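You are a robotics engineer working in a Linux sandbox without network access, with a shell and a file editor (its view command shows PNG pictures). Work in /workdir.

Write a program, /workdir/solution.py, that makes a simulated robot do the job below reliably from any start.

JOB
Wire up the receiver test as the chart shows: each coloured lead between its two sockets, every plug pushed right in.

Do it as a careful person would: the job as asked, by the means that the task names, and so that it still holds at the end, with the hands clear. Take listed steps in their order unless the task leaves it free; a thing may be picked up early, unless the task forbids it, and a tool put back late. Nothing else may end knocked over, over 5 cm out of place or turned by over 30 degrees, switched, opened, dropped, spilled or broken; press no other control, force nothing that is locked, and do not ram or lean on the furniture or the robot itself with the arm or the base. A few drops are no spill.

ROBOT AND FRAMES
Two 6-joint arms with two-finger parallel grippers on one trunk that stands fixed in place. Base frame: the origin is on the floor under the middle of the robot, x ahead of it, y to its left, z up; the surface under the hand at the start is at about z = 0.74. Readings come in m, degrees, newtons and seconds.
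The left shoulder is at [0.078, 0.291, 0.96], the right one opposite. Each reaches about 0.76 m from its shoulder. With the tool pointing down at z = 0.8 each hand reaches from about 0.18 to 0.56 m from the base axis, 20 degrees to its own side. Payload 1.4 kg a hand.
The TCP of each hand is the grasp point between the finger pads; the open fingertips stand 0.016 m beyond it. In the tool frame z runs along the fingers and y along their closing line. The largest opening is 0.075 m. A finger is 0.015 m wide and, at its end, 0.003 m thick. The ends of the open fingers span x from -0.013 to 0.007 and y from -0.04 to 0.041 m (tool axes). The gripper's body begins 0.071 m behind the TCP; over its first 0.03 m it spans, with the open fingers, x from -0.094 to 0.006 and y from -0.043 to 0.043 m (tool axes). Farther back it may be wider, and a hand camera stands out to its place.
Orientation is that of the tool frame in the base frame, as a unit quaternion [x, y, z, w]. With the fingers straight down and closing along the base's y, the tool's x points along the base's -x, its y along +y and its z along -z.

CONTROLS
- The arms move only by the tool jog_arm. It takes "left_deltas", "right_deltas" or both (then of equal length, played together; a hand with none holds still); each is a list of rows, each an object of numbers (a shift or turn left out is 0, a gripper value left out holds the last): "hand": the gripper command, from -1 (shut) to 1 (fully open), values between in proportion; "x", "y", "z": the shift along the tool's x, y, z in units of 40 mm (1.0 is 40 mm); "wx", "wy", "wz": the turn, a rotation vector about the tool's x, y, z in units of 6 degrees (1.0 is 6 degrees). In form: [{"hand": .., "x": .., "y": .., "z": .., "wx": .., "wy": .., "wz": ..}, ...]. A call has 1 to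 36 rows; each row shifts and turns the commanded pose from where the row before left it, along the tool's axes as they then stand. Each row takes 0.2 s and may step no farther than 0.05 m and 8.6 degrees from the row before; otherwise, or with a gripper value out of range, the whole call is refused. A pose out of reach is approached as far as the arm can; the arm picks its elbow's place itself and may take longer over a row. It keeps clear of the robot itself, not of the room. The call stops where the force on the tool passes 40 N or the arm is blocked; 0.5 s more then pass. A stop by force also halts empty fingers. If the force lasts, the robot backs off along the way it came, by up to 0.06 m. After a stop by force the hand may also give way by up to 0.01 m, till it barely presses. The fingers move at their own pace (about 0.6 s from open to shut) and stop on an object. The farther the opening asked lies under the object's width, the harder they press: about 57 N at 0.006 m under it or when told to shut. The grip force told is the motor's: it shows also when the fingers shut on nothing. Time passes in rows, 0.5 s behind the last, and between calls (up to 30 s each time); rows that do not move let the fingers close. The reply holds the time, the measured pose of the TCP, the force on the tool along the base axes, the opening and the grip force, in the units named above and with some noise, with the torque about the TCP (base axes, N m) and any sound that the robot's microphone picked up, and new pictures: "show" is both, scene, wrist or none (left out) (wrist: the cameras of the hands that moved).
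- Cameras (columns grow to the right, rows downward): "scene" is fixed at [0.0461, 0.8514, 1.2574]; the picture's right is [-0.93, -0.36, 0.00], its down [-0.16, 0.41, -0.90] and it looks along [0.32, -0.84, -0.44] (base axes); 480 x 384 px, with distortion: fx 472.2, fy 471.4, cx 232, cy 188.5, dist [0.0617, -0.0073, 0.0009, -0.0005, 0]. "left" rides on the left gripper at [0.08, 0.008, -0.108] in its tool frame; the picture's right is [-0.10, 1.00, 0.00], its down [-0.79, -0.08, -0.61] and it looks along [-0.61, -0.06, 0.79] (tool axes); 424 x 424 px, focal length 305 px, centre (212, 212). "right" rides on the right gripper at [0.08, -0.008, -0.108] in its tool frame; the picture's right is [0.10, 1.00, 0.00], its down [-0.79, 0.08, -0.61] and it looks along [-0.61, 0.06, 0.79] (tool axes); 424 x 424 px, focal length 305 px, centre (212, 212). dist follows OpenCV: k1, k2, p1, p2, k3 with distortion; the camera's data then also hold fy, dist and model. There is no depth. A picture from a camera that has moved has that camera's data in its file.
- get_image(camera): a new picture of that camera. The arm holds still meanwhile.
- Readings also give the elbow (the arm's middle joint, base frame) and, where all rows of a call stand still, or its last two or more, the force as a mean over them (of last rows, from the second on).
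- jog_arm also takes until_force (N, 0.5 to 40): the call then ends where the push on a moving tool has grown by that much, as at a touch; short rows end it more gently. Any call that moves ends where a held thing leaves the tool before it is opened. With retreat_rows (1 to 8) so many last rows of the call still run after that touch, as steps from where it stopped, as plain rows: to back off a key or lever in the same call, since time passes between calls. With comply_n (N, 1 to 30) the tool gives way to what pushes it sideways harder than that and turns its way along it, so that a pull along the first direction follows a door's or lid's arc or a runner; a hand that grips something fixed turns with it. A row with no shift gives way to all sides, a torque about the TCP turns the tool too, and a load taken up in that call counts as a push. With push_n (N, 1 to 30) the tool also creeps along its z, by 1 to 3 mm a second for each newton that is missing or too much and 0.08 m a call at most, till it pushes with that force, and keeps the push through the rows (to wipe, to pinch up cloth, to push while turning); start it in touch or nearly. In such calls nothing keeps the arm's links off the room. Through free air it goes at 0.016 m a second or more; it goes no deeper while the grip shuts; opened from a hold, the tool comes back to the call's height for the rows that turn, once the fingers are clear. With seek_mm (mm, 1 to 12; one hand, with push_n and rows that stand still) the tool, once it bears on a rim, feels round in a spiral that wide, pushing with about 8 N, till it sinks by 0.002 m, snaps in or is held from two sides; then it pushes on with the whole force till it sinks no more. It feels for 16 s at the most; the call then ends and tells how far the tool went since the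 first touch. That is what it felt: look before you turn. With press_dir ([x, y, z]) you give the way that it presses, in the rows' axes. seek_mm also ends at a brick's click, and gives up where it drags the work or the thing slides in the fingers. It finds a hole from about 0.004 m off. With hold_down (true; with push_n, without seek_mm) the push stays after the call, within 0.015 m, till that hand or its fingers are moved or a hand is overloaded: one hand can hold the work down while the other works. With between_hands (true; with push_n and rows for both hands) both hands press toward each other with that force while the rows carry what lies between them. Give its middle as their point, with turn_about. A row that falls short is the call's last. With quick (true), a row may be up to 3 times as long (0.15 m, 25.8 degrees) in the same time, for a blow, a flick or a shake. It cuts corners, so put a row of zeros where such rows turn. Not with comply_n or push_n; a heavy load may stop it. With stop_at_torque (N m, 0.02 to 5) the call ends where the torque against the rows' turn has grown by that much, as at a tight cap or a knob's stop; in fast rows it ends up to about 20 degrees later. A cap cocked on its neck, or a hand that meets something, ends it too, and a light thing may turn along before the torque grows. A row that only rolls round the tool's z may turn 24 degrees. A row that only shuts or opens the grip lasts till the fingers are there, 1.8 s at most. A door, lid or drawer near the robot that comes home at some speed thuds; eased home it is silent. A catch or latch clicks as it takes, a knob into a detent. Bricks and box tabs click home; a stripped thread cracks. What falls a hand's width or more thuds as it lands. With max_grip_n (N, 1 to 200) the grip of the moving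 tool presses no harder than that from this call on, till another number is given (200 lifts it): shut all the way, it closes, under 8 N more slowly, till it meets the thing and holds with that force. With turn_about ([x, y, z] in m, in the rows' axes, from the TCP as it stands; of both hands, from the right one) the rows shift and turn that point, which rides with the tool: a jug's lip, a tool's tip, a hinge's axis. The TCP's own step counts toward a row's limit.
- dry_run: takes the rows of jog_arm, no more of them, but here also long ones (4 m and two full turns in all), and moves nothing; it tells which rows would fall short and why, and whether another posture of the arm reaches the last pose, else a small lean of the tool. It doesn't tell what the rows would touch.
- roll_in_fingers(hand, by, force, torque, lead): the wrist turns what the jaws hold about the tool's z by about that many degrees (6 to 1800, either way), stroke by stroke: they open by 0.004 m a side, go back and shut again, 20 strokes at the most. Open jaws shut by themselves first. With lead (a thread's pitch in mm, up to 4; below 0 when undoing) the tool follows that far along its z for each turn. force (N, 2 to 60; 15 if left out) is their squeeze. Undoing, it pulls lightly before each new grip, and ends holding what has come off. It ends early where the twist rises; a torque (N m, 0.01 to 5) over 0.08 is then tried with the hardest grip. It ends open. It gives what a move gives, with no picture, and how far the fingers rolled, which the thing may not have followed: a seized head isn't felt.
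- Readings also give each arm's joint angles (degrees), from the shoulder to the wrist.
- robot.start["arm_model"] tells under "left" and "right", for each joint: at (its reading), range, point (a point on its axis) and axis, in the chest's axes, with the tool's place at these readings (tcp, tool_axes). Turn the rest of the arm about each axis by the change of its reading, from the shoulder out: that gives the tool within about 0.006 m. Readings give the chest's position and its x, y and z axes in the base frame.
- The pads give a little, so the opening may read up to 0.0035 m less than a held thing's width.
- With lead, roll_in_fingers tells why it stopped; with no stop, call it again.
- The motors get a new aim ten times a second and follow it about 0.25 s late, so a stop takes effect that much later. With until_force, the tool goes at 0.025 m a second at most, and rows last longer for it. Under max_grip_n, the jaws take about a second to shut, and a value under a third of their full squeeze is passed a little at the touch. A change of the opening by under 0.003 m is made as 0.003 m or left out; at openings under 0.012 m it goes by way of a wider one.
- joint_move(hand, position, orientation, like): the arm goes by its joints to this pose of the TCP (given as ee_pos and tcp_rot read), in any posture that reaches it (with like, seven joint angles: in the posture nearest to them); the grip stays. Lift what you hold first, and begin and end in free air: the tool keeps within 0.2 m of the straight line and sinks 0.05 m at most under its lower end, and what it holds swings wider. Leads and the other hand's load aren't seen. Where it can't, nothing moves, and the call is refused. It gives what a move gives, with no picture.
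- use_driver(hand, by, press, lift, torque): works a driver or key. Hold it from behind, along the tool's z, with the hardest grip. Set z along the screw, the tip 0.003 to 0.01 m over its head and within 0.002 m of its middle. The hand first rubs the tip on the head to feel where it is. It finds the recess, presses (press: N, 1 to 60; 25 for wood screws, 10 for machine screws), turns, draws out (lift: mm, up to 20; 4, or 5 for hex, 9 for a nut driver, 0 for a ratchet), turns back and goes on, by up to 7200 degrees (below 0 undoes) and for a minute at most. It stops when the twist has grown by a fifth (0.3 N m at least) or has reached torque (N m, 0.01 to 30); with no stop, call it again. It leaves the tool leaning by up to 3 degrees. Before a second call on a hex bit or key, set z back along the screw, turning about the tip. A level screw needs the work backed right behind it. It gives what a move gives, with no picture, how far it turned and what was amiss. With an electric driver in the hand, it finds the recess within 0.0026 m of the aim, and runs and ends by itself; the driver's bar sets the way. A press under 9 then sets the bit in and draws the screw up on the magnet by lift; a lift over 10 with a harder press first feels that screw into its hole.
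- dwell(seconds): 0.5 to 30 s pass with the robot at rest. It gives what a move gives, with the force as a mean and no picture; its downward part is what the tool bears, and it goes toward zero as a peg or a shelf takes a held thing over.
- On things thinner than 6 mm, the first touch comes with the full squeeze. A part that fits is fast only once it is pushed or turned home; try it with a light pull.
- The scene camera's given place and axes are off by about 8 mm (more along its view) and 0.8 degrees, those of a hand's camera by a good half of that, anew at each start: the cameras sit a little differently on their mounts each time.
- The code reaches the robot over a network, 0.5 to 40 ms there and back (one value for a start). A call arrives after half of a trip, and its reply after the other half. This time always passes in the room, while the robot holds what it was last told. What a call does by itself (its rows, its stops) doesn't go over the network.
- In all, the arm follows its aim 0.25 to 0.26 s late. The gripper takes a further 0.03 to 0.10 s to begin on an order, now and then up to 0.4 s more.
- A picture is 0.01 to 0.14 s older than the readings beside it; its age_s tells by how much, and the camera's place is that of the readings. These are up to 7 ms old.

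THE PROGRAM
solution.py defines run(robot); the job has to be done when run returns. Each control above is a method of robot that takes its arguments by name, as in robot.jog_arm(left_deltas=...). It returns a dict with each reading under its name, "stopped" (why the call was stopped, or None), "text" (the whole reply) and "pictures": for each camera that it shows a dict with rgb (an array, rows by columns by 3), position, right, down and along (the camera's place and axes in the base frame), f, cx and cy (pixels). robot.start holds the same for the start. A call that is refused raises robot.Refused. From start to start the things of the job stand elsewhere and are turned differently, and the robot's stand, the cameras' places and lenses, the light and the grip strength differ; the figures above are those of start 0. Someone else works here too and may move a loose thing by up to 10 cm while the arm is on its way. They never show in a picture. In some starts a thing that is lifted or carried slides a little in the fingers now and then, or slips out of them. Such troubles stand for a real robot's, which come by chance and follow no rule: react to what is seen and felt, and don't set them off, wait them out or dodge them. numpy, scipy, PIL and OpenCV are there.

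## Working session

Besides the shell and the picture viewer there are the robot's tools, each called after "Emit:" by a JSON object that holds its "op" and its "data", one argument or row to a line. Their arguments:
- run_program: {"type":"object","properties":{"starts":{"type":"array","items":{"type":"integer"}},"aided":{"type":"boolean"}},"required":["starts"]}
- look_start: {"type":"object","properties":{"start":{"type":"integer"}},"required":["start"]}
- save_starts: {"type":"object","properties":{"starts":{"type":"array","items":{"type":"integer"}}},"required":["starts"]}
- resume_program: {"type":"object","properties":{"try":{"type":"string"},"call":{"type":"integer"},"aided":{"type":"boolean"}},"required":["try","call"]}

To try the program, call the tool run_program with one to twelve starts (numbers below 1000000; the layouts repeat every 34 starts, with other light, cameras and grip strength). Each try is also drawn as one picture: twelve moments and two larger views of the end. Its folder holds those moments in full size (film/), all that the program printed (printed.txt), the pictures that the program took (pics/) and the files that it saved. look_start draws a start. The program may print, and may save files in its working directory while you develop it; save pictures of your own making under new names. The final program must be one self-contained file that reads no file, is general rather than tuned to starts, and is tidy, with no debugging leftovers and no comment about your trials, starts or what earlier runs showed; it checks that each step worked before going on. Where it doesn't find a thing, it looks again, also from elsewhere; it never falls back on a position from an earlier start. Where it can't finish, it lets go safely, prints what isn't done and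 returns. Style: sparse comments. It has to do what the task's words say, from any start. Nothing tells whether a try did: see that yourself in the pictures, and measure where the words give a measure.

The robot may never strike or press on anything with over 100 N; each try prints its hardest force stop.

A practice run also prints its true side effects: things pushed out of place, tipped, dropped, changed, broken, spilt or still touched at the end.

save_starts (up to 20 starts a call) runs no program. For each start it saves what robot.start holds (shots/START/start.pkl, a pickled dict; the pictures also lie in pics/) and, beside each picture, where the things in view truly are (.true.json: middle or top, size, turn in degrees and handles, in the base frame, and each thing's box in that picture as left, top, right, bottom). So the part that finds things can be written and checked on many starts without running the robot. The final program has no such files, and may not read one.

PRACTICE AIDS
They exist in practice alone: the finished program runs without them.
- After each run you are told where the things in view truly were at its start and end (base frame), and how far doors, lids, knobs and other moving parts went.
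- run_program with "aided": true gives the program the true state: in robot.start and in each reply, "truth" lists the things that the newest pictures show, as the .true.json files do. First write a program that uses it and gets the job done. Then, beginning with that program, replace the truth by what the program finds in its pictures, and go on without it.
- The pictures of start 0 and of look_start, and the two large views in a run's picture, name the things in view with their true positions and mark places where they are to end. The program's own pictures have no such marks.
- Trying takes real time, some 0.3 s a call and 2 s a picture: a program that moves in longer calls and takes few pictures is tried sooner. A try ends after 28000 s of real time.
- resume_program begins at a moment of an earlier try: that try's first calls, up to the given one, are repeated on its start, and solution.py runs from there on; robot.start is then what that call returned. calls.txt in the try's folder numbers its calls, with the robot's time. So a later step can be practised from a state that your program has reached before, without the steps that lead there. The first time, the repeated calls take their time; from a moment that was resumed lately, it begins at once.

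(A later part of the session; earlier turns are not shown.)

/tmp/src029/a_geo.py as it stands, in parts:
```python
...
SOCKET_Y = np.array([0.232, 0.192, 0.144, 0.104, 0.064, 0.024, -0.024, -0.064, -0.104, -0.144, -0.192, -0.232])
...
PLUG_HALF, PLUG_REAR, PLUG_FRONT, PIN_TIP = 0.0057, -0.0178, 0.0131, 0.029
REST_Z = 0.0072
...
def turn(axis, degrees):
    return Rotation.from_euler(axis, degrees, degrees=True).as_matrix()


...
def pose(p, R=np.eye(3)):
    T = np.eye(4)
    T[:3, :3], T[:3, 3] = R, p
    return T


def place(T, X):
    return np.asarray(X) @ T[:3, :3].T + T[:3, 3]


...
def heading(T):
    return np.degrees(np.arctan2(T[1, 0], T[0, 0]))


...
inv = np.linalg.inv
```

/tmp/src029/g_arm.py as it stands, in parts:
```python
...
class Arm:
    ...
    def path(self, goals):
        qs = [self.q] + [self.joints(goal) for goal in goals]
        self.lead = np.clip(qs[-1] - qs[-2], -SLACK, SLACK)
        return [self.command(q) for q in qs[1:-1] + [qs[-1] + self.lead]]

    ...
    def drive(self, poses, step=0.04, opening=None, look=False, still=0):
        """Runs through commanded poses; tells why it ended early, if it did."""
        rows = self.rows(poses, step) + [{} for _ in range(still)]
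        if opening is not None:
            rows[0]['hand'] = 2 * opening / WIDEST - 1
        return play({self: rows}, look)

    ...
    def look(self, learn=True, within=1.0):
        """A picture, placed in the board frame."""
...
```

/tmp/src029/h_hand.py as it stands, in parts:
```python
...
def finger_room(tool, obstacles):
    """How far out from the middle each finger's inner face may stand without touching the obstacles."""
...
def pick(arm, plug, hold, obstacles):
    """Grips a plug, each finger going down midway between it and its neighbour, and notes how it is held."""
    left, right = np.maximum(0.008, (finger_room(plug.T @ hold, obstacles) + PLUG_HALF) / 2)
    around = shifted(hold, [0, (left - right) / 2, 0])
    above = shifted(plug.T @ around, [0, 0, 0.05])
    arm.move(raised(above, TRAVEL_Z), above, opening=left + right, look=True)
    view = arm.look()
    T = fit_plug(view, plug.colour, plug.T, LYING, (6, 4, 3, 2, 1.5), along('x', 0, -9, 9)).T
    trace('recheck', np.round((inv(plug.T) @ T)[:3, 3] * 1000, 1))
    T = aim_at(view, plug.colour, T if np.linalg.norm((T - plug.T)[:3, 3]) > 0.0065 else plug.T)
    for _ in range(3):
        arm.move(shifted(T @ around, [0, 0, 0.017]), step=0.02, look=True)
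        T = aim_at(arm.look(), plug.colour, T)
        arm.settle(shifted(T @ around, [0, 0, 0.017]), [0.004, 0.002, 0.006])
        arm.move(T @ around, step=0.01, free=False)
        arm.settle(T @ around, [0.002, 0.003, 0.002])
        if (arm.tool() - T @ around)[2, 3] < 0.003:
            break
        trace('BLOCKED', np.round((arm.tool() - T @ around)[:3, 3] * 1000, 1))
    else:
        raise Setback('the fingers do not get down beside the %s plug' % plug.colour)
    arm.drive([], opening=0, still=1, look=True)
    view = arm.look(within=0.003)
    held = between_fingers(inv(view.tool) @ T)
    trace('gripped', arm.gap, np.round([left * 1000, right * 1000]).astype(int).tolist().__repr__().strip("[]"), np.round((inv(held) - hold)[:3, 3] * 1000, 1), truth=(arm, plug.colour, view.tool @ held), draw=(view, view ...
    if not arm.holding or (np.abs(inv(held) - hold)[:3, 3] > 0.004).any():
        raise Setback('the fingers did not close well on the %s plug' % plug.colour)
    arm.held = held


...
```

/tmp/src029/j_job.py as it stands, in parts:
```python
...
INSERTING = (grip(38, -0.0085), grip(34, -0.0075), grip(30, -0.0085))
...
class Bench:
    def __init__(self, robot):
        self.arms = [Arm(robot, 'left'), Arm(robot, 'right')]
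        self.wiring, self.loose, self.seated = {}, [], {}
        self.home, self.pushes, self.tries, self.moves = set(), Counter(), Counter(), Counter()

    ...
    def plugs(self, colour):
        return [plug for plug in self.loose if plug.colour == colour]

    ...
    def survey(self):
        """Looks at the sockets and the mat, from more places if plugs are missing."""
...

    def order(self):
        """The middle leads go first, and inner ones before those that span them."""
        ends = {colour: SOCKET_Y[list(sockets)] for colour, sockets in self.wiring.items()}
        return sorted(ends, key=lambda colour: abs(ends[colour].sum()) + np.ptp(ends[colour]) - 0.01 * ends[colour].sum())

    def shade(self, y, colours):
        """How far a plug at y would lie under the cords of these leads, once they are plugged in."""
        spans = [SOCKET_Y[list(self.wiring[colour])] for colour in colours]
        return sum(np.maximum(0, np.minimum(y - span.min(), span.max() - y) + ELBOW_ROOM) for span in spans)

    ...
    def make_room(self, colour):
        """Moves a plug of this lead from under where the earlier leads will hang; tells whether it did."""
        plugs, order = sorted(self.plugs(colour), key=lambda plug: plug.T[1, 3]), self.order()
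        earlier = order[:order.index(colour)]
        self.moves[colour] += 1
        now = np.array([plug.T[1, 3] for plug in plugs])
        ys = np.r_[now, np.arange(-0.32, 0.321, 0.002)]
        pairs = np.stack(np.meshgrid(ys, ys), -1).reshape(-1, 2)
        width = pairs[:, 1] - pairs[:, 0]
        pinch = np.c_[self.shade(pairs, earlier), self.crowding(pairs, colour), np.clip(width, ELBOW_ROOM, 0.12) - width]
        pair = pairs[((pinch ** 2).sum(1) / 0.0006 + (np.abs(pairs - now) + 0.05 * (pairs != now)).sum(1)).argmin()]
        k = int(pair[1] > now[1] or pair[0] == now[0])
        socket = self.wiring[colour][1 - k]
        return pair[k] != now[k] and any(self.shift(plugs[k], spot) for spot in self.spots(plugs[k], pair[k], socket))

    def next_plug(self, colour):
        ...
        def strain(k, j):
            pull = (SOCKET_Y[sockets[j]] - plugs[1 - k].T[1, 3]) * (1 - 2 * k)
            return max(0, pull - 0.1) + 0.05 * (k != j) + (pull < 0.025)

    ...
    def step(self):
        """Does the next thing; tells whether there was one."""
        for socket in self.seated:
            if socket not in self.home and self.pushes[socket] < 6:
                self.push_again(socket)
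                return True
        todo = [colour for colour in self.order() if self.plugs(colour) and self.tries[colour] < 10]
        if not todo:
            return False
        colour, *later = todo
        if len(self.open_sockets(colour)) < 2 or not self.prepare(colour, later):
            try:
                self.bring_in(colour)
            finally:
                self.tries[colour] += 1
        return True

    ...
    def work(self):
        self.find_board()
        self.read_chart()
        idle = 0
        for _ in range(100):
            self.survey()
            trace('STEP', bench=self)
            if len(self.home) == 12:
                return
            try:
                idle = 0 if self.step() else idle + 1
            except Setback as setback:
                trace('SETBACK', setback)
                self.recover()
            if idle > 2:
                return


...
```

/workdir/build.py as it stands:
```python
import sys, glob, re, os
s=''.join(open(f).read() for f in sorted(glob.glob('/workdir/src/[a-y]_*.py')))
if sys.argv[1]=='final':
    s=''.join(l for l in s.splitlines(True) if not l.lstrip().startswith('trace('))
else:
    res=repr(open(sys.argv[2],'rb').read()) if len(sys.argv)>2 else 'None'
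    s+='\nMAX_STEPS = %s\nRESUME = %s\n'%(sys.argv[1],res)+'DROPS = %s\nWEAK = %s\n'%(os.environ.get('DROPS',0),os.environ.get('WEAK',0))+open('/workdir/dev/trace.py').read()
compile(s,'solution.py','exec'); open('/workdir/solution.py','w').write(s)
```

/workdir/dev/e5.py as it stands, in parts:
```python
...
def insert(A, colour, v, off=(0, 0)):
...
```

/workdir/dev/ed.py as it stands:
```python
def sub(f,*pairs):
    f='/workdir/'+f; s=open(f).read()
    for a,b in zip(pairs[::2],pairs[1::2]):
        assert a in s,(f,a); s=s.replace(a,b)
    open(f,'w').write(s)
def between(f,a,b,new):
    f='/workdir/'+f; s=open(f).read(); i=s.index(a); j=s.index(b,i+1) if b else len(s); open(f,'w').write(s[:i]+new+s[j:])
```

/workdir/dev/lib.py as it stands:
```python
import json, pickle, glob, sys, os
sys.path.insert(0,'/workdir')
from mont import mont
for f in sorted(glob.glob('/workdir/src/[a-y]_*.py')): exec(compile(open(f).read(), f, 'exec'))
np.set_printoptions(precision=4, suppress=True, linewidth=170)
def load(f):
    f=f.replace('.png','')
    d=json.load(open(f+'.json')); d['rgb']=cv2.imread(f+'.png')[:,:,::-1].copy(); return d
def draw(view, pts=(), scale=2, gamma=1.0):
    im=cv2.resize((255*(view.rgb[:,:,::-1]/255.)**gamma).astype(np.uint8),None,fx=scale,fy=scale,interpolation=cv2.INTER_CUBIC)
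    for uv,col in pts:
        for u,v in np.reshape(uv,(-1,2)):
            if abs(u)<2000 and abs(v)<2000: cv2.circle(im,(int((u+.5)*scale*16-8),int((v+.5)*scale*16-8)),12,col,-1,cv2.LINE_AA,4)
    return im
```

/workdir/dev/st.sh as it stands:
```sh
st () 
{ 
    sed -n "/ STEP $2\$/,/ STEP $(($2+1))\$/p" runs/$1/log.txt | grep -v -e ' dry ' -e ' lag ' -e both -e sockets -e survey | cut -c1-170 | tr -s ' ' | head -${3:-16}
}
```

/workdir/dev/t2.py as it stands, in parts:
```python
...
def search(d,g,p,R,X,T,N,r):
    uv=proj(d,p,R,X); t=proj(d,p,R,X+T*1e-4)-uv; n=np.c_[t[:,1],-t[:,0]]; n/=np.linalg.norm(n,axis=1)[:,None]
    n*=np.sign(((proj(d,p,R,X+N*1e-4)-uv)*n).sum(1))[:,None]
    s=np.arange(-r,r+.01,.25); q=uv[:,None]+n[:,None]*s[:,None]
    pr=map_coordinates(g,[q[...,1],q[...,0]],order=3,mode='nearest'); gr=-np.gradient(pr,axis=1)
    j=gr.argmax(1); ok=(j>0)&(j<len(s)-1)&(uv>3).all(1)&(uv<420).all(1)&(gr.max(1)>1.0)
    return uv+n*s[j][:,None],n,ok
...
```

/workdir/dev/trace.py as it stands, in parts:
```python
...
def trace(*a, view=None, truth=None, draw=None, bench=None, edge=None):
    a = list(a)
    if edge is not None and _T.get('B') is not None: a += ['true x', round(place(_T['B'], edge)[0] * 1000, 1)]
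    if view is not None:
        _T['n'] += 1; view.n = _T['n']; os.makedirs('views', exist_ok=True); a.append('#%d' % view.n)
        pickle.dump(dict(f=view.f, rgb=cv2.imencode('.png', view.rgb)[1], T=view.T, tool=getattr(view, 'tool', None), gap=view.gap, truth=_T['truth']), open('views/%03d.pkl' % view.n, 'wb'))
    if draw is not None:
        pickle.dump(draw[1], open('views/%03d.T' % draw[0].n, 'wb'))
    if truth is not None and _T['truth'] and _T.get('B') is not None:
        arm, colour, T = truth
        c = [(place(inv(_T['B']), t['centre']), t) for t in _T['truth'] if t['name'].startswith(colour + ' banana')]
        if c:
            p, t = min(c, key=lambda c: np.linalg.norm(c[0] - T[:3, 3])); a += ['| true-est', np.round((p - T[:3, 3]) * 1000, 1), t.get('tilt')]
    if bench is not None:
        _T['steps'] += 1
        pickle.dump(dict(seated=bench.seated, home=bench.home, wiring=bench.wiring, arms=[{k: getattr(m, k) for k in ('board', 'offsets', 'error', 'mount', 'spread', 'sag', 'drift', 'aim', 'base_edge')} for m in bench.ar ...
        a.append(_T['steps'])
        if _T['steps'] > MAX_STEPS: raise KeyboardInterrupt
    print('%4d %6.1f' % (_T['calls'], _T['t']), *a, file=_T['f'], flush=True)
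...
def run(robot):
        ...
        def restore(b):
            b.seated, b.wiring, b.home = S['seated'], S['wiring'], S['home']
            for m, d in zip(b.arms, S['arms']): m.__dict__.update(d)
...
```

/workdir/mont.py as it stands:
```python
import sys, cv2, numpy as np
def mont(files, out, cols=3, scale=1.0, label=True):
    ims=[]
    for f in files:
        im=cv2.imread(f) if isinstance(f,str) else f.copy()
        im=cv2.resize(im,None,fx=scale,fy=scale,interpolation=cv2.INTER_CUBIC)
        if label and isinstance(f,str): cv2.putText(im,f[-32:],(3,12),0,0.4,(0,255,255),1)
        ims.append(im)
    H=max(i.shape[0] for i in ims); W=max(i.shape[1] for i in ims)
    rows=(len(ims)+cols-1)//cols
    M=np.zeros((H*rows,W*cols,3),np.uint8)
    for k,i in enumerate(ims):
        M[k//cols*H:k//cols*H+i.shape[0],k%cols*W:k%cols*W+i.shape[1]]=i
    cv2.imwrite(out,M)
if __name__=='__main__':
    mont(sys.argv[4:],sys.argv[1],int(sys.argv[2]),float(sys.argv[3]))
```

```bash
cd /workdir && python3 - <<'E'
import sys; sys.path.insert(0,'dev')
from ed import *
between('src/j_job.py','    def order(self):','    def shade(','''    def outward(self, colour):
        """Sorts the leads from the middle outward: by their sockets, then by where their plugs lie, left before right."""
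        lying = np.mean([plug.T[1, 3] for plug in self.plugs(colour)] or 0)
        return 5 * abs(SOCKET_Y[list(self.wiring[colour])].mean()) + abs(lying) - 0.1 * lying

''')
sub('src/j_job.py',
"self.wiring, self.loose, self.seated = {}, [], {}","self.wiring, self.order, self.loose, self.seated = {}, [], [], {}",
"""        plugs, order = sorted(self.plugs(colour), key=lambda plug: plug.T[1, 3]), self.order()
        earlier = order[:order.index(colour)]
""","""        plugs = sorted(self.plugs(colour), key=lambda plug: plug.T[1, 3])
        earlier = self.order[:self.order.index(colour)]
""",
"for colour in self.order() if","for colour in self.order if",
"""            self.survey()
            trace('STEP'""","""            self.survey()
            self.order = self.order or sorted(self.wiring, key=self.outward)
            trace('STEP'""",
"0.05 * (k != j)","0.03 * (k != j)")
sub('src/h_hand.py',
"""    arm.drive([], opening=0, still=1, look=True)
    view = arm.look(within=0.003)
""","""    hitch = arm.drive([], opening=0, still=1, look=True)
    view = arm.look(within=0.003)
""",
"if not arm.holding or (np.abs(inv(held)","if hitch or not arm.holding or (np.abs(inv(held)")
sub('dev/trace.py',"wiring=bench.wiring,","wiring=bench.wiring, order=bench.order,","b.seated, b.wiring, b.home = S['seated'], S['wiring'], S['home']","b.seated, b.wiring, b.home, b.order = S['seated'], S['wiring'], S['home'], S.get('order', [])")
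E
python3 - <<'E'
import numpy as np
Y=np.array([0.232, 0.192, 0.144, 0.104, 0.064, 0.024, -0.024, -0.064, -0.104, -0.144, -0.192, -0.232])
for c,s,p in (('red',(0,3),(.303,.246)),('black',(1,2),(.112,.088)),('yellow',(4,6),(.194,.136)),('green',(5,7),(-.136,-.194)),('blue',(8,11),(-.088,-.112)),('white',(9,10),(-.257,-.304))):
    for pen in (.05,.03):
        def strain(k,j):
            pull=(Y[s[j]]-p[1-k])*(1-2*k); return max(0,pull-.1)+pen*(k!=j)+(pull<.025)
        print(c,pen,{(k,s[j]):round(strain(k,j),3) for k in(0,1) for j in(0,1)})
E
python3 build.py 60
```

```text
red 0.05 {(0, 0): np.float64(1.0), (0, 3): np.float64(1.05), (1, 0): np.float64(0.05), (1, 3): np.float64(0.099)}
red 0.03 {(0, 0): np.float64(1.0), (0, 3): np.float64(1.03), (1, 0): np.float64(0.03), (1, 3): np.float64(0.099)}
black 0.05 {(0, 1): np.float64(0.004), (0, 2): np.float64(0.05), (1, 1): np.float64(1.05), (1, 2): np.float64(1.0)}
black 0.03 {(0, 1): np.float64(0.004), (0, 2): np.float64(0.03), (1, 1): np.float64(1.03), (1, 2): np.float64(1.0)}
yellow 0.05 {(0, 4): np.float64(1.0), (0, 6): np.float64(1.05), (1, 4): np.float64(0.08), (1, 6): np.float64(0.118)}
yellow 0.03 {(0, 4): np.float64(1.0), (0, 6): np.float64(1.03), (1, 4): np.float64(0.06), (1, 6): np.float64(0.118)}
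green 0.05 {(0, 5): np.float64(0.118), (0, 7): np.float64(0.08), (1, 5): np.float64(1.05), (1, 7): np.float64(1.0)}
green 0.03 {(0, 5): np.float64(0.118), (0, 7): np.float64(0.06), (1, 5): np.float64(1.03), (1, 7): np.float64(1.0)}
blue 0.05 {(0, 8): np.float64(1.0), (0, 11): np.float64(1.05), (1, 8): np.float64(1.05), (1, 11): np.float64(0.044)}
blue 0.03 {(0, 8): np.float64(1.0), (0, 11): np.float64(1.03), (1, 8): np.float64(1.03), (1, 11): np.float64(0.044)}
white 0.05 {(0, 9): np.float64(0.06), (0, 10): np.float64(0.062), (1, 9): np.float64(1.05), (1, 10): np.float64(1.0)}
white 0.03 {(0, 9): np.float64(0.06), (0, 10): np.float64(0.042), (1, 9): np.float64(1.03), (1, 10): np.float64(1.0)}
```

Emit:
{"op": "run_program", "data": {
  "starts": [181,174,176,161],
  "aided": true
}}

```text
start 181: the program ran to its end; ended at 582 s after 378 calls; force stops 0; side effects: none; picture: runs/030_start181/film.png
truly, at the start (base frame, m): red test lead middle [0.235, 0.236, 0.753]; red banana plug middle [0.322, 0.266, 0.756], turned -89.0 degrees; red banana plug middle [0.323, 0.208, 0.756], turned -89.0 degrees; black test lead middle [0.239, 0.016, 0.753]; black banana plug middle [0.326, 0.046, 0.756], turned -89.0 degrees; black banana plug middle [0.327, -0.012, 0.756], turned -89.0 degrees; yellow test lead middle [0.237, 0.126, 0.753]; yellow banana plug middle [0.324, 0.156, 0.756], turned -89.0 degrees; yellow banana plug middle [0.325, 0.098, 0.756], turned -89.0 degrees; green test lead middle [0.243, -0.204, 0.753]; green banana plug middle [0.33, -0.174, 0.756], turned -89.0 degrees; green banana plug middle [0.331, -0.232, 0.756], turned -89.0 degrees; blue test lead middle [0.241, -0.094, 0.753]; blue banana plug middle [0.328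, -0.064, 0.756], turned -89.0 degrees; blue banana plug middle [0.329, -0.122, 0.756], turned -89.0 degrees; white test lead middle [0.244, -0.314, 0.753]
truly, at the end (base frame, m): red test lead middle [0.303, 0.129, 0.799]; red banana plug middle [0.377, 0.067, 0.802], turned -89.0 degrees; red banana plug middle [0.375, 0.195, 0.802], turned -88.0 degrees; black test lead middle [0.291, 0.129, 0.786]; black banana plug middle [0.376, 0.155, 0.802], turned -89.0 degrees; black banana plug middle [0.377, 0.107, 0.802], turned -89.0 degrees; yellow test lead middle [0.305, -0.021, 0.789]; yellow banana plug middle [0.379, -0.061, 0.802], turned -89.0 degrees; yellow banana plug middle [0.378, 0.027, 0.802], turned -89.0 degrees; green test lead middle [0.304, -0.055, 0.793]; green banana plug middle [0.38, -0.101, 0.802], turned -89.0 degrees; green banana plug middle [0.379, -0.013, 0.802], turned -89.0 degrees; blue test lead middle [0.3, -0.206, 0.791]; blue banana plug middle [0.381, -0.141, 0.802], turned -89.0 degrees; blue banana plug middle [0.383, -0.268, 0.802], turned -89.0 degrees; white test lead middle [0.301, -0.201, 0.794]
12 of 12 plugs are pushed home.

start 174: the program ran to its end; ended at 492 s after 366 calls; force stops 0; side effects: none; picture: runs/030_start174/film.png
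truly, at the start (base frame, m): red test lead middle [0.236, 0.353, 0.753]; red banana plug middle [0.323, 0.383, 0.756], turned -89.0 degrees; red banana plug middle [0.324, 0.325, 0.756], turned -89.0 degrees; black test lead middle [0.239, 0.133, 0.753]; black banana plug middle [0.326, 0.163, 0.756], turned -89.0 degrees; black banana plug middle [0.327, 0.105, 0.756], turned -89.0 degrees; yellow test lead middle [0.238, 0.243, 0.753]; yellow banana plug middle [0.325, 0.273, 0.756], turned -89.0 degrees; yellow banana plug middle [0.325, 0.215, 0.756], turned -89.0 degrees; green test lead middle [0.242, -0.087, 0.753]; green banana plug middle [0.329, -0.057, 0.756], turned -89.0 degrees; green banana plug middle [0.33, -0.115, 0.756], turned -89.0 degrees; blue test lead middle [0.24, 0.023, 0.753]; blue banana plug middle [0.328, 0.053, 0.756], turned -89.0 degrees; blue banana plug middle [0.328, -0.005, 0.756], turned -89.0 degrees; white test lead middle [0.243, -0.197, 0.753]
truly, at the end (base frame, m): red test lead middle [0.304, 0.246, 0.799]; red banana plug middle [0.378, 0.184, 0.802], turned -90.0 degrees; red banana plug middle [0.376, 0.312, 0.802], turned -89.0 degrees; black test lead middle [0.292, 0.246, 0.786]; black banana plug middle [0.377, 0.272, 0.802], turned -89.0 degrees; black banana plug middle [0.377, 0.224, 0.802], turned -89.0 degrees; yellow test lead middle [0.305, 0.096, 0.789]; yellow banana plug middle [0.38, 0.056, 0.802], turned -90.0 degrees; yellow banana plug middle [0.378, 0.144, 0.802], turned -89.0 degrees; green test lead middle [0.304, 0.062, 0.793]; green banana plug middle [0.38, 0.016, 0.802], turned -90.0 degrees; green banana plug middle [0.379, 0.104, 0.802], turned -89.0 degrees; blue test lead middle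 [0.299, -0.088, 0.791]; blue banana plug middle [0.381, -0.024, 0.802], turned -89.0 degrees; blue banana plug middle [0.382, -0.152, 0.802], turned -90.0 degrees; white test lead middle [0.301, -0.083, 0.794]
12 of 12 plugs are pushed home.

start 176: the program ran to its end; ended at 440 s after 284 calls; force stops 0; side effects: none; picture: runs/030_start176/film.png
truly, at the start (base frame, m): red test lead middle [0.388, 0.34, 0.753]; red banana plug middle [0.474, 0.371, 0.756], turned -89.0 degrees; red banana plug middle [0.476, 0.313, 0.756], turned -89.0 degrees; black test lead middle [0.392, 0.12, 0.753]; black banana plug middle [0.479, 0.151, 0.756], turned -89.0 degrees; black banana plug middle [0.48, 0.093, 0.756], turned -89.0 degrees; yellow test lead middle [0.39, 0.23, 0.753]; yellow banana plug middle [0.477, 0.261, 0.756], turned -89.0 degrees; yellow banana plug middle [0.478, 0.203, 0.756], turned -89.0 degrees; green test lead middle [0.397, -0.1, 0.753]; green banana plug middle [0.484, -0.069, 0.756], turned -89.0 degrees; green banana plug middle [0.485, -0.127, 0.756], turned -89.0 degrees; blue test lead middle [0.395, 0.01, 0.753]; blue banana plug middle [0.481, 0.041, 0.756], turned -89.0 degrees; blue banana plug middle [0.483, -0.017, 0.756], turned -89.0 degrees; white test lead middle [0.399, -0.21, 0.753]
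truly, at the end (base frame, m): red test lead middle [0.455, 0.236, 0.792]; red banana plug middle [0.531, 0.172, 0.802], turned -89.0 degrees; red banana plug middle [0.528, 0.3, 0.802], turned -88.0 degrees; black test lead middle [0.446, 0.219, 0.791]; black banana plug middle [0.529, 0.26, 0.802], turned -89.0 degrees; black banana plug middle [0.53, 0.212, 0.802], turned -89.0 degrees; yellow test lead middle [0.458, 0.083, 0.789]; yellow banana plug middle [0.533, 0.044, 0.802], turned -89.0 degrees; yellow banana plug middle [0.532, 0.132, 0.802], turned -88.0 degrees; green test lead middle [0.458, 0.05, 0.792]; green banana plug middle [0.534, 0.004, 0.802], turned -89.0 degrees; green banana plug middle [0.532, 0.092, 0.802], turned -88.0 degrees; blue test lead middle [0.455, -0.101, 0.791]; blue banana plug middle [0.535, -0.036, 0.802], turned -89.0 degrees; blue banana plug middle [0.538, -0.164, 0.802], turned -89.0 degrees; white test lead middle [0.456, -0.096, 0.794]
12 of 12 plugs are pushed home.

start 161: the program ran to its end; ended at 427 s after 270 calls; force stops 0; side effects: none; picture: runs/030_start161/film.png
truly, at the start (base frame, m): red test lead middle [0.383, 0.151, 0.753]; red banana plug middle [0.471, 0.18, 0.756], turned -90.0 degrees; red banana plug middle [0.47, 0.122, 0.756], turned -90.0 degrees; black test lead middle [0.382, -0.069, 0.753]; black banana plug middle [0.47, -0.04, 0.756], turned -90.0 degrees; black banana plug middle [0.469, -0.098, 0.756], turned -90.0 degrees; yellow test lead middle [0.383, 0.041, 0.753]; yellow banana plug middle [0.47, 0.07, 0.756], turned -90.0 degrees; yellow banana plug middle [0.47, 0.012, 0.756], turned -90.0 degrees; green test lead middle [0.381, -0.289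, 0.753]; green banana plug middle [0.469, -0.26, 0.756], turned -90.0 degrees; green banana plug middle [0.468, -0.318, 0.756], turned -90.0 degrees; blue test lead middle [0.382, -0.179, 0.753]; blue banana plug middle [0.469, -0.15, 0.756], turned -90.0 degrees; blue banana plug middle [0.469, -0.208, 0.756], turned -90.0 degrees; white test lead middle [0.381, -0.399, 0.753]
truly, at the end (base frame, m): red test lead middle [0.449, 0.043, 0.799]; red banana plug middle [0.522, -0.02, 0.802], turned -91.0 degrees; red banana plug middle [0.522, 0.107, 0.802], turned -90.0 degrees; black test lead middle [0.437, 0.043, 0.786]; black banana plug middle [0.522, 0.067, 0.802], turned -90.0 degrees; black banana plug middle [0.522, 0.019, 0.802], turned -90.0 degrees; yellow test lead middle [0.447, -0.108, 0.789]; yellow banana plug middle [0.521, -0.148, 0.802], turned -91.0 degrees; yellow banana plug middle [0.522, -0.061, 0.802], turned -90.0 degrees; green test lead middle [0.446, -0.141, 0.792]; green banana plug middle [0.521, -0.188, 0.802], turned -91.0 degrees; green banana plug middle [0.522, -0.101, 0.802], turned -90.0 degrees; blue test lead middle [0.439, -0.292, 0.791]; blue banana plug middle [0.521, -0.229, 0.802], turned -90.0 degrees; blue banana plug middle [0.52, -0.356, 0.802], turned -91.0 degrees; white test lead middle [0.44, -0.286, 0.794]
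12 of 12 plugs are pushed home.
```

```bash
cd /workdir && dev/sm.sh '030_*' | cut -c1-200
```

```text
== 030_start161
 nofix#3 base161.1 nofix#4 base161.0 c- c+ c- c+ s12
1@7 SHIFT black -63 84 0 -40 112 0 R p38 g(-1,-1) s12
2@23 SHIFT black -60 30 -23 -62 86 0 R p38 g(0,-1) s12
3@39 SHIFT blue -63 -84 0 -40 -112 0 R p38 g(1,-1) s12
4@54 SHIFT blue -60 -30 22 -62 -88 0 R p38 g(1,0) s12
5@70 SEAT yellow -63 136 1 4 R p38 g(0,-1) t-1 t5 P snap s11
6@85 SEAT yellow -57 187 40 6 R p38 g(0,1) t5 P snap s10
7@99 SEAT green -63 -137 0 7 R p38 g(1,0) t-2 t6 P snap s9
8@116 SEAT green -58 -188 -41 5 R p38 g(-1,0) t3 P snap s8
9@131 SEAT black -42 107 -9 1 L p38 g(1,1) t4 P snap s7
10@145 SEAT black -58 91 -32 2 R p38 g(1,0) t4 P snap s6
11@160 SHIFT white -64 -246 -1 -62 -256 0 R p38 g(-1,-2) s6
12@176 SEAT blue -44 -112 7 11 R p38 g(0,0) t-2 t-1 t6 P snap s5
13@192 SEAT blue -54 -96 43 8 R p38 g(0,-2) t-2 t8 P snap s4
14@207 SEAT red -64 246 0 0 L p38 g(0,-1) t-2 t5 P snap s3
15@222 SEAT red -61 303 23 3 L p38 nofix#112 g(0,-1) t8 P snap s2
16@236 SEAT white -62 -256 -4 10 R p38 g(0,0) t-2 t4 P snap s1
17@252 SEAT white -61 -299 -36 9 R p38 nofix#126 nofix#127 g(0,-1) t5 P snap s0 s0 s0
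18@269
270 426.6 END real 816 s
== 030_start174
 base165.3 base164.3 c+ c+ s12
1@6 SHIFT black -63 84 0 -40 112 0 L p30 g(0,-2) s12
2@22 SHIFT black -61 30 -20 -39 88 0 L p38 g(-1,0) s12
3@39 SHIFT blue -63 -84 0 -40 -112 0 L p38 g(0,0) s12
4@55 SHIFT blue -60 -30 24 -50 -86 0 L p38 g(-1,0) s11 s12
5@71 SHIFT yellow -62 135 0 -40 135 0 L p30 g(0,0) s12
6@86 SEAT yellow -42 136 6 4 L p38 g(-1,0) t-2 t0 t5 P snap s11
7@102 SEAT yellow -56 186 42 6 L p38 g(-1,0) t3 P snap s10
8@116 SHIFT green -63 -137 1 -40 -137 0 L p38 g(-1,0) s10
9@133 SEAT green -40 -135 -3 7 L p38 g(-1,-1) t-2 t6 P snap s9
10@148 SEAT green -57 -187 -41 5 R p38 g(0,-2) t-2 t-1 t6 P snap s8
11@164 SEAT black -42 113 -7 1 L p38 g(-1,0) t4 P snap s7
12@178 SEAT black -37 94 -23 2 L p38 g(0,1) t3 P snap s6
13@192 SHIFT white -64 -246 0 -50 -256 0 L p38 g(-1,-2) <right hand out of reach, app> s4 s5 s6
14@210 SEAT blue -41 -108 9 11 L p38 g(0,-2) t4 P snap s5
15@225 SEAT blue -46 -95 40 8 R p38 g(-1,1) t5 P snap s? s? s4
16@242 SHIFT red -64 246 1 -39 246 0 L p30 g(0,0) s4
17@258 SEAT red -38 245 6 0 L p38 g(0,-1) t4 P snap s3
18@272 SEAT red -61 303 23 3 L p30 nofix#136 nofix#137 g(0,0) t4 P snap s2
19@286 SETBACK no arm reaches the white plug s2
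20@310 SETBACK no arm reaches the white plug s2
21@332 SEAT white -50 -252 -6 10 L p34 g(0,-2) t5 P snap s1
22@349 SEAT white -60 -299 -36 9 R p38 nofix#154 nofix#155 g(1,0) t3 P snap s0 s0 s0
23@365
366 491.5 END real 942 s
== 030_start176
 nofix#3 base160.1 nofix#4 base159.5 c+ c- c- c- c+ s12
1@8 SHIFT black -63 84 0 -40 112 0 L p38 g(0,0) s12
2@24 SHIFT black -60 31 -21 -62 88 0 L p38 g(-1,-1) s12
3@41 SHIFT blue -63 -84 0 -40 -112 0 R p38 g(-1,-1) s11 s12
4@59 SHIFT blue -61 -29 19 -62 -88 0 L p38 g(-1,0) s12
5@77 SEAT yellow -62 136 3 4 L p38 g(0,-1) t5 P snap s11
6@92 SEAT yellow -57 187 41 6 L p38 g(-1,-1) t-1 t6 P snap s10
7@108 SEAT green -64 -137 0 7 R p38 g(0,-1) t4 P snap s9
8@124 SEAT green -57 -187 -40 5 R p38 g(-1,-2) t-2 t-1 t6 P snap s8
9@140 SEAT black -43 112 -8 1 L p38 g(0,-1) t7 P snap s7
10@154 SEAT black -56 97 -29 2 L p38 g(0,-1) t-2 t0 t6 P snap s5 s6
11@171 SHIFT white -64 -246 0 -62 -256 0 R p38 g(1,-1) s6
12@188 SEAT blue -44 -114 6 11 R p38 g(-3,0) t-1 t6 P snap s5
13@203 SEAT blue -56 -97 43 8 R p38 g(0,1) t-2 t0 t6 P snap s4
14@219 SEAT red -65 246 0 0 L p38 g(0,-1) t-2 t4 P snap s3
15@234 SEAT red -62 303 22 3 L p38 nofix#120 g(0,-2) t-2 t4 P snap s2
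16@249 SEAT white -65 -256 -4 10 R p38 g(1,0) t4 P snap s1
17@264 SEAT white -61 -299 -35 9 R p38 nofix#134 nofix#135 g(0,-1) t6 P snap s0 s0 s0
18@283
284 440.2 END real 878 s
== 030_start181
 base164.4 base164.2 c- c+ c- c+ s12
1@7 SHIFT black -63 84 0 -40 112 0 L p30 g(-1,0) s11 s12
2@24 SHIFT black -60 31 -20 -39 88 0 L p38 g(0,0) s11 s12
3@42 SHIFT blue -63 -84 1 -40 -112 0 R p30 g(0,0) s? s? s12
4@59 SHIFT blue -60 -30 21 -39 -88 0 R p38 g(-1,-1) s? s12
5@75 SHIFT yellow -62 135 0 -40 135 0 L p30 g(0,0) s? s? s12
6@93 SEAT yellow -41 136 4 4 L p38 g(-1,-1) t6 P snap s11
7@107 SEAT yellow -56 188 41 6 L p38 g(0,0) t-1 t4 P snap s10
8@122 SHIFT green -64 -137 0 -40 -137 0 R p30 g(-1,-1) s10
9@139 SEAT green -40 -137 -5 7 R p38 g(-1,-1) t-2 t5 P snap s8 s9
10@156 SEAT green -57 -187 -41 5 R p38 g(0,-1) t4 P snap s8
11@171 SEAT black -39 113 -7 1 L p38 g(0,-1) t-2 t2 t2 P snap s7
12@187 SEAT black -37 96 -22 2 L p38 g(-1,0) t3 P snap s6
13@201 SHIFT white -64 -246 0 -50 -256 0 R p38 g(0,-1) s6
14@218 SEAT blue -40 -112 6 11 R p38 g(0,0) t-2 t3 P snap s5
15@233 SEAT blue -34 -96 37 8 R p38 g(0,-1) t-2 t-1 t1 t4 P snap s? s4
16@252 SHIFT red -65 246 0 -39 246 0 L p30 g(-1,0) s4
17@269 SEAT red -37 245 9 0 L p38 g(0,-1) t-2 t-1 t4 P snap s3
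18@287 SETBACK no arm reaches the red plug s? s3
19@290 SETBACK no arm reaches the red plug s? s3
20@293 SHIFT red -60 303 22 -39 204 0 L p38 <left hand out of reach, appr> SETBACK a pose is out of reach s3
21@304 SETBACK no arm reaches the red plug s3
22@306 SEAT red -61 303 22 3 L p30 <left hand out of reach, appr> SETBACK a pose is out of reach s? s3
23@316 SETBACK no arm reaches the red plug s3
24@318 SEAT red -61 303 23 3 L p30 nofix#171 nofix#172 g(2,-1) t0 t0 t10 P snap s2
25@334 SEAT white -50 -256 -6 10 R p38 g(0,-1) t-2 t-1 t0 t3 P snap s1
26@351 SEAT white -60 -299 -35 9 R p38 nofix#190 SETBACK the white plug is not where it was s1
27@360 SEAT white -60 -298 -36 9 R p38 nofix#194 nofix#195 g(0,-2) t5 P snap s0 s0 s0
28@377
378 581.6 END real 1088 s
```

View /workdir/runs/030_start181/film.png

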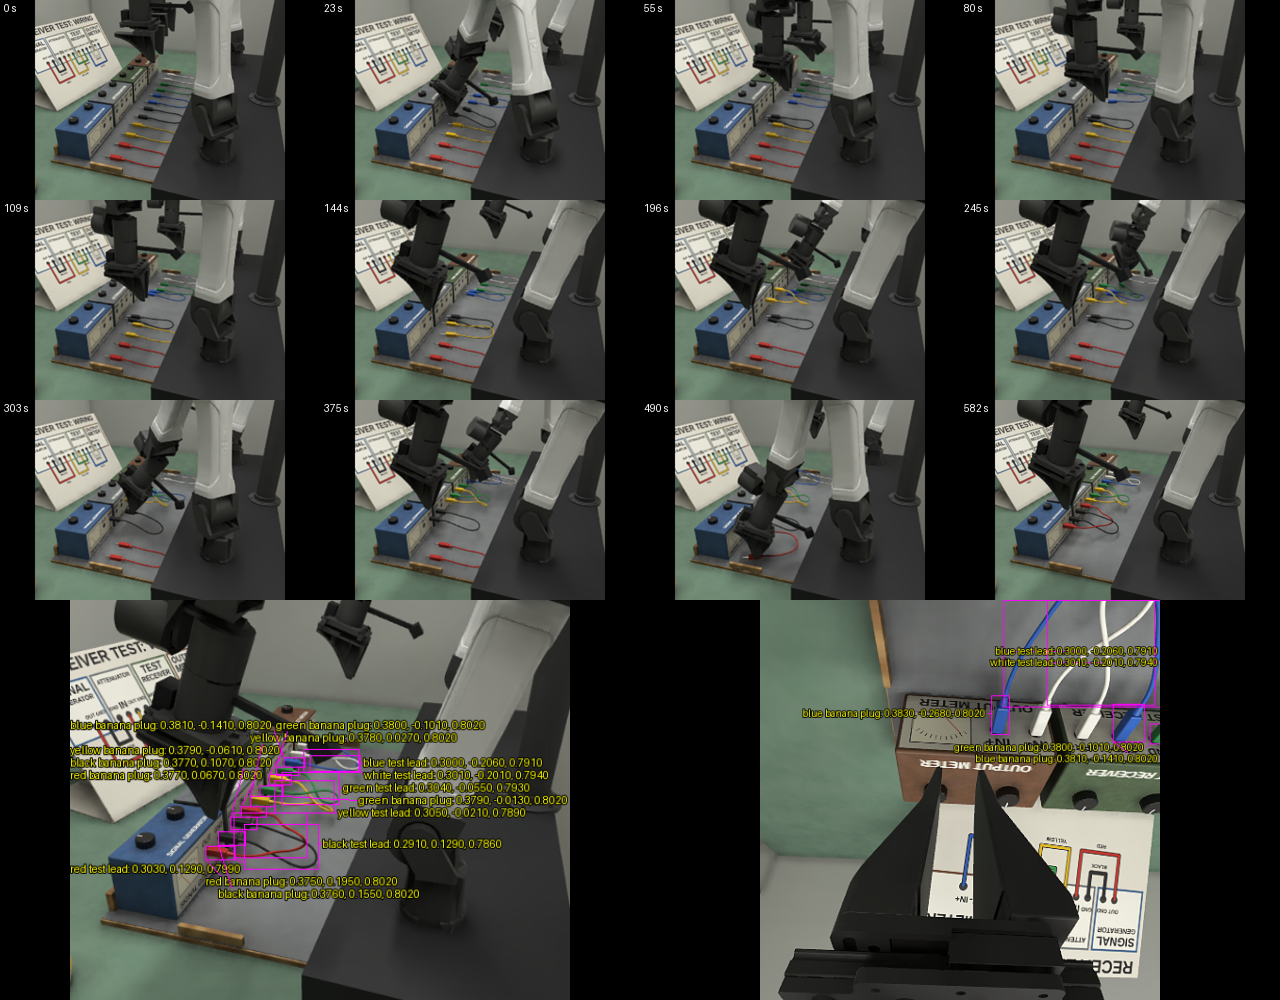

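```bash
cd /workdir && sed -n '/ STEP 18$/,/ STEP 25$/p' runs/030_start181/log.txt | grep -v -e ' lag ' -e both -e sockets | cut -c1-230 | tr -s ' ' | head -90
```

```text
 287 441.7 STEP 18
 287 441.7 SETBACK no arm reaches the red plug
 288 443.6 look left True [-0.1 -0.3 -0.7] [-0.1 0. -0.1] #150
 288 443.6 look right True [ 0.3 -0.4 -0.3] [ 0. 0. -0.1] #151
 288 443.6 survey True red -61,303,23 whi -55,-255,174 whi -64,-303,-3
 289 445.8 look left True [-0.3 -0.5 1.3] [-0.1 0.3 -0.1] #152
 289 445.8 look right True [0.1 0.7 0.2] [0.2 0.1 0.2] #153
 289 445.8 survey False red -61,303,21 whi -50,-256,-5 whi -64,-303,-4
 290 448.5 STEP 19
 290 448.5 SETBACK no arm reaches the red plug
 291 450.4 look left True [ 0.2 0.7 -0.7] [ 0.1 -0.2 0.2] #154
 291 450.4 look right True [-0.2 -0.4 -0.2] [-0.3 -0. -0.2] #155
 291 450.4 survey True red -61,303,23 whi -50,-256,-7 whi -69,-302,176
 292 452.3 look left True [-0.1 -1.7 0.4] [-0.1 -0. -0.1] #156
 292 452.3 look right True [0.6 0.3 0.1] [0.2 0. 0.2] #157
 292 452.3 survey False red -60,303,22 whi -50,-256,-5 whi -64,-303,-4
 293 454.8 STEP 20
 294 454.8 dry left [-62. 204. 19.] every row is in reach
 295 454.8 dry left [-23. 104. 66.] every row is in reach
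 296 454.8 dry left [-69. 301. 19.] every row is in reach
 297 454.8 dry left [-48. 204. 19.] every row is in reach
 297 454.8 SHIFT red [-60. 303.] 22 [-39. 204.] 0 left p38
 298 456.6 move left [-66. 301. 71.] off [-3.1 3.1 1.5] None
 298 456.6 look left True [-1.9 0.6 0.7] [-0.2 0.5 -0.4] #158
 298 456.6 recheck [-0.2 0.4 -0. ]
 298 456.6 plug [-60.6 303.2 6.6] [-0. -0. 22.4] [0.62 0.91 0.09] [ 0. 0.4 -0.6] | true-est [1.6 0.8 1.4] 90
 299 457.4 TEXT left hand out of reach, approached as far as the arm can: row 1 (row 1: the arm would meet the robot's body; short by 0.018 m and 1.0 degrees)
 299 457.4 move left [-66. 301. 37.] off [-4.8 2.9 35.8] a pose is out of reach
 299 457.4 SETBACK a pose is out of reach
 302 460.2 move left [-72. 305. 123.] off [0.6 1.3 1.4] None
 302 460.2 RESYNC left [ 0.3 -0. 0.5 -0.8 0.2 0.4]
 303 461.9 look left True [ 2.4 0.8 -1.2] [ 0.3 -0.5 0.6] #159
 303 461.9 look right True [-0.3 -0.4 -0. ] [-0.2 -0.1 -0.2] #160
 303 461.9 survey False red -60,303,23 whi -50,-256,-7 whi -64,-303,-3
 304 464.6 STEP 21
 304 464.6 SETBACK no arm reaches the red plug
 305 466.4 look left True [-0.4 0.7 0.1] [-0.2 -0.1 -0.1] #161
 305 466.4 look right True [-0.5 -0.1 0.2] [ 0.1 -0.3 0.1] #162
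 305 466.4 survey False red -61,303,22 whi -50,-256,-7 whi -64,-303,-4
 306 469.1 STEP 22
 307 469.1 dry left [-78. 298. 19.] every row is in reach
 308 469.1 dry left [-23. 104. 66.] every row is in reach
 308 469.1 SEAT red [-61. 303.] 22 3 left p30
 309 470.8 move left [-75. 298. 71.] off [-1.8 -2. -3.4] None
 309 470.8 look left True [-0.4 -0.7 1.8] [-0.3 0.2 -0.3] #163
 309 470.8 recheck [-0.3 0. 0. ]
 309 470.8 plug [-60.6 303.5 7.1] [ 0. 0. 22.5] [0.68 0.92 0.1 ] [-0. 0. -0.1] | true-est [1.7 0.5 0.9] 90
 310 471.8 TEXT left hand out of reach, approached as far as the arm can: row 2 (row 2: the arm would meet the robot's body; short by 0.016 m and 1.0 degrees)
 310 471.8 move left [-75. 298. 38.] off [-0.8 -1.8 14.5] a pose is out of reach
 310 471.8 SETBACK a pose is out of reach
 313 474.6 move left [-76. 295. 105.] off [ 0.9 -0.8 0.3] None
 313 474.6 RESYNC left [-0.1 -0.6 0.6 -0.5 0.1 -0. ]
 314 476.1 look left True [ 0.9 -0.2 -2. ] [ 0.3 -0. 0.5] #164
 314 476.1 look right True [ 0.2 0. -0.1] [-0.1 0.4 0. ] #165
 314 476.1 survey True red -61,303,23 whi -50,-256,-9 whi -64,-303,-4
 315 478.3 look left True [-1. -1. 0.6] [ 0.1 0.1 -0.4] #166
 315 478.3 look right True [0.2 0.5 0.1] [ 0.1 -0. 0.1] #167
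 315 478.3 survey False red -61,303,20 whi -50,-256,-6 whi -64,-303,-4
 316 480.8 STEP 23
 316 480.8 SETBACK no arm reaches the red plug
 317 482.7 look left True [ 1.1 0.9 -0.7] [-0. -0.2 0.4] #168
 317 482.7 look right True [-0.4 -0.2 -0.3] [-0.1 0. -0.1] #169
 317 482.7 survey False red -61,303,23 whi -50,-256,-6 whi -64,-303,-3
 318 485.3 STEP 24
 319 485.3 dry left [-78. 298. 19.] every row is in reach
 320 485.3 dry left [-23. 104. 66.] every row is in reach
 320 485.3 SEAT red [-61. 303.] 23 3 left p30
 321 486.9 move left [-75. 298. 71.] off [ 1.9 -1.4 0.8] None
 321 486.9 look left True [-2.4 0.3 1.4] [-0.4 0.4 -0.3] #170
 321 486.9 recheck [-0.3 0.1 -0. ]
 321 486.9 plug [-60.6 303.4 7. ] [-0. 0. 22.8] [0.72 0.93 0.1 ] [ 0. 0.1 -0.2] | true-est [1.7 0.5 1. ] 90
 322 487.9 move left [-75. 298. 38.] off [ 0.3 0. -0.9] None
 322 487.9 look left False [ 0. 0. -0.] [-0. 0. -0.] #171
 322 487.9 plug [-61. 304.3 4.9] [-0. -0. 23.1] [0.68 0.85 0.1 ] [-0. 0.9 -2.2] | true-est [ 2. -0.3 3.1] 90
 323 489.0 move left [-75. 298. 19.] off [ 1.3 -0.2 -1.1] None
 324 489.9 look left False [ 0. 0. -0.] [-0. 0. 0.] #172
 324 489.9 gripped 0.0107 14, 14 [ 1.6 0. -1.1] | true-est [ 2.5 -0.2 2.1] 90
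 325 493.3 move left [-60. 104. 65.] off [ 0.5 -1.9 -0.7] None
 325 493.3 look left True [ 0.7 0.9 -1.2] [0.5 0.2 0.1] #173
 325 493.3 held [-0. -0. -0.] [0.84 0.78 0.13] | true-est [0.3 0.5 2. ] 90
 326 495.8 look left True [-4.1 -2.7 -0.8] [-0.1 0.4 -0.5] #174
 326 495.8 tip [-0.1 2.5 0.1] drift [-4.1 -2. ] [ 1.1 0.3 -1.1] | true-est [0.5 0.2 1.7] 90
 327 498.4 look left True [-4.1 -2.9 -0.6] [-0.1 0.4 -0.5] #175
 327 498.4 tip [ 0. -0.6 1.8] drift [-2.1 -1.9] [ 0.6 -0. -0.7] | true-est [0.4 0.4 2.2] 90
 328 501.0 look left True [-3.5 -2.6 -0.9] [-0.1 0.5 -0.5] #176
 328 501.0 tip [10.1 -0.1 -0.7] drift [-2.4 -1. ] [ 0.4 -1.3 0.3] | true-est [0.2 0.2 1.3] 91
 328 501.0 push 20.5 1.0 0.142 31.0
 329 505.9 TEXT heard: snap
 332 508.9 move left [-27. 102. 113.] off [-1.6 -0.7 -2.8] None
 333 510.2 look left True [ 2.9 0.8 -0.1] [ 0.1 -1.1 0.2] #177
```

```bash
cd /workdir && cat > dev/t36.py <<'E'
import sys,re; sys.path.insert(0,'dev')
from lib import *
def pts(T,cord,w):
    body=[[x,y,z] for x in np.linspace(PLUG_REAR,PLUG_FRONT,8) for y in(-PLUG_HALF,PLUG_HALF) for z in (-0.003,PLUG_HALF)]
    boot=[[x,y*(1 if x>-.031 else w),0.002] for x in np.arange(cord,PLUG_REAR,0.004) for y in(-.003,.003)]
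    return place(T,body+boot)
for run in sorted(glob.glob('runs/'+sys.argv[1])):
    parts=open(run+'/log.txt').read().split(' STEP ')
    for k,(pre,st) in enumerate(zip(parts,parts[1:]),1):
        m=re.search(r' SEAT (\w+) \[\s*(\S+)\s+(\S+?)\s*\]',st)
        if not m: continue
        sv=re.findall(r' survey \w+(.*)',pre)[-1].split(); S=pickle.load(open(run+'/state%02d.pkl'%k,'rb'))
        L=[[float(x) for x in c.split(',')] for c in sv[1::2]]; L=[pose([x/1000,y/1000,REST_Z],turn('z',h)) for x,y,h in L]
        me=min(L,key=lambda T:np.hypot(T[0,3]*1000-float(m[2]),T[1,3]*1000-float(m[3])))
        sl=np.array([min(finger_room(me@INSERTING[0],np.vstack([pts(T,*c) for T in L+list(S['seated'].values()) if T is not me]+[np.ones(3)])))-PLUG_HALF for c in((-0.03,1),(-0.06,0),(-0.06,1))])*1000
        if sl.min()<3: print(run[5:],k,m[1],m[2],m[3],round(heading(me)),np.round(sl,1),st.count('BLOCKED'))
E
python3 dev/t36.py '030_*'; . dev/st.sh; st 030_start181 26 12;  python3 dev/show.py 030_start181 a.png 3 1.0 189 190 193
```

```text
030_start174 21 white -50. -252. -6 [16.7  1.7 -1.2] 0
030_start181 25 white -50. -256. -6 [16.7  5.4  2.6] 0
 351 542.9 STEP 26
 353 542.9 SEAT white [ -60. -299.] -35 9 right p38
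 354 544.6 move right [ -74. -289. 71.] off [ 1. 2. -0.3] None
 354 544.6 look right True [-1.9 -0.7 -0.3] [0.7 0.6 0.6] #189
 354 544.6 recheck [0.3 0.1 0. ]
 354 544.6 plug [ -59.9 -298.5 7.5] [ -0. 0. -35.1] [0.82 0.7 0.09] [-0. 0. 0.3]
 355 545.7 move right [ -74. -289. 38.] off [-0.4 2.1 -1.8] None
 355 545.7 look right False [0. 0. 0.] [-0. 0. -0.] #190
 355 545.7 plug [ -60.7 -299.6 7.4] [ -0. 0. -35.7] [0.37 0.26 0.15] [-0. -1.4 -0.1]
 355 545.7 SETBACK the white plug is not where it was
 358 548.6 move right [ -74. -286. 105.] off [1.2 0.1 0.7] None
 359 550.5 look left True [-0. -0.5 0.1] [-0. 0.1 -0.1] #191
```

View /workdir/v/a.png

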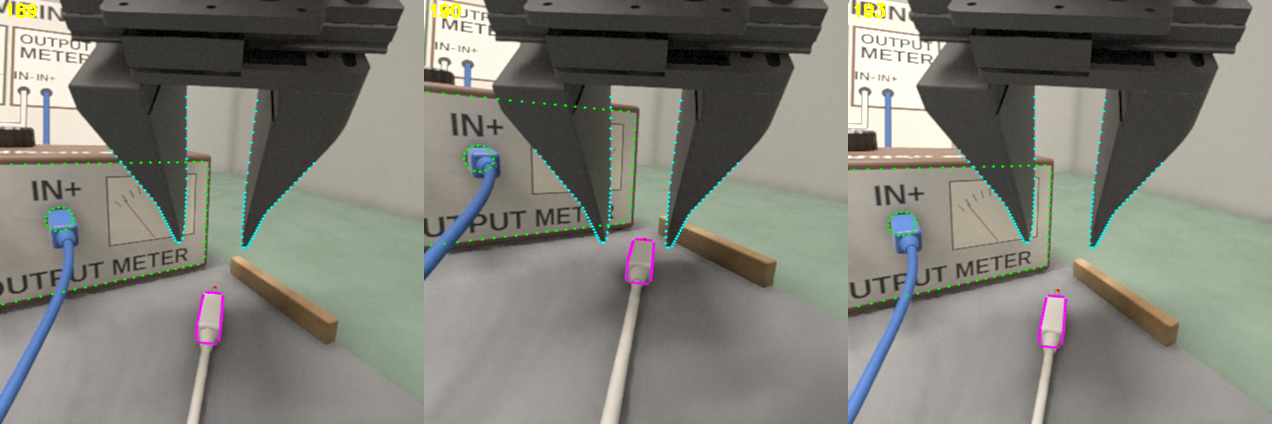

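```bash
cd /workdir && cat > dev/t37.py <<'E'
import sys,re,glob,numpy as np,collections
R=collections.defaultdict(list)
for run in sorted(glob.glob('runs/'+sys.argv[1])):
    for k,st in enumerate(open(run+'/log.txt').read().split(' STEP ')[1:],1):
        m=re.search(r' (?:SEAT|SHIFT) (\w+)',st)
        if not m: continue
        for j,f in enumerate(re.findall(r' plug \[.*?\] \[.*?\] \[(.*?)\]',st)[:2]):
            v=[float(x) for x in f.split()]
            if len(v)==3: R[m[1],j].append((round(v[0]+v[1]-.7*v[2],2),v[0],run[5:],k))
for key in sorted(R):
    a=sorted(R[key]); print(key,len(a),[x[0] for x in a[:6]],'edges',sorted(x[1] for x in a)[:4],a[0][2:])
E
python3 dev/t37.py '0[23][90]_*'
```

```text
('black', 0) 49 [1.26, 1.38, 1.39, 1.4, 1.41, 1.41] edges [0.6, 0.62, 0.63, 0.63] ('029_start140', 11)
('black', 1) 49 [1.09, 1.11, 1.18, 1.19, 1.19, 1.21] edges [0.48, 0.5, 0.52, 0.55] ('029_start140', 11)
('blue', 0) 57 [0.87, 0.95, 0.96, 1.0, 1.0, 1.06] edges [0.32, 0.35, 0.4, 0.4] ('029_start129', 17)
('blue', 1) 57 [0.8, 0.92, 0.93, 0.94, 0.98, 0.98] edges [0.23, 0.32, 0.32, 0.42] ('029_start129', 17)
('green', 0) 29 [1.54, 1.57, 1.6, 1.6, 1.63, 1.63] edges [0.67, 0.7, 0.73, 0.75] ('030_start176', 7)
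('green', 1) 29 [1.42, 1.46, 1.48, 1.52, 1.53, 1.53] edges [0.57, 0.63, 0.68, 0.68] ('029_start117', 7)
('red', 0) 31 [1.4, 1.42, 1.42, 1.42, 1.47, 1.47] edges [0.55, 0.55, 0.57, 0.58] ('030_start161', 15)
('red', 1) 29 [1.22, 1.4, 1.41, 1.41, 1.42, 1.43] edges [0.42, 0.57, 0.6, 0.62] ('029_start117', 14)
('white', 0) 33 [1.32, 1.32, 1.39, 1.4, 1.42, 1.44] edges [0.65, 0.65, 0.65, 0.67] ('029_start132', 11)
('white', 1) 33 [0.53, 0.58, 0.79, 0.8, 0.8, 0.82] edges [0.37, 0.45, 0.48, 0.5] ('030_start181', 26)
('yellow', 0) 29 [1.33, 1.34, 1.35, 1.38, 1.38, 1.39] edges [0.47, 0.48, 0.5, 0.52] ('029_start147', 6)
('yellow', 1) 29 [1.4, 1.4, 1.41, 1.42, 1.43, 1.45] edges [0.57, 0.57, 0.58, 0.58] ('029_start124', 5)
```

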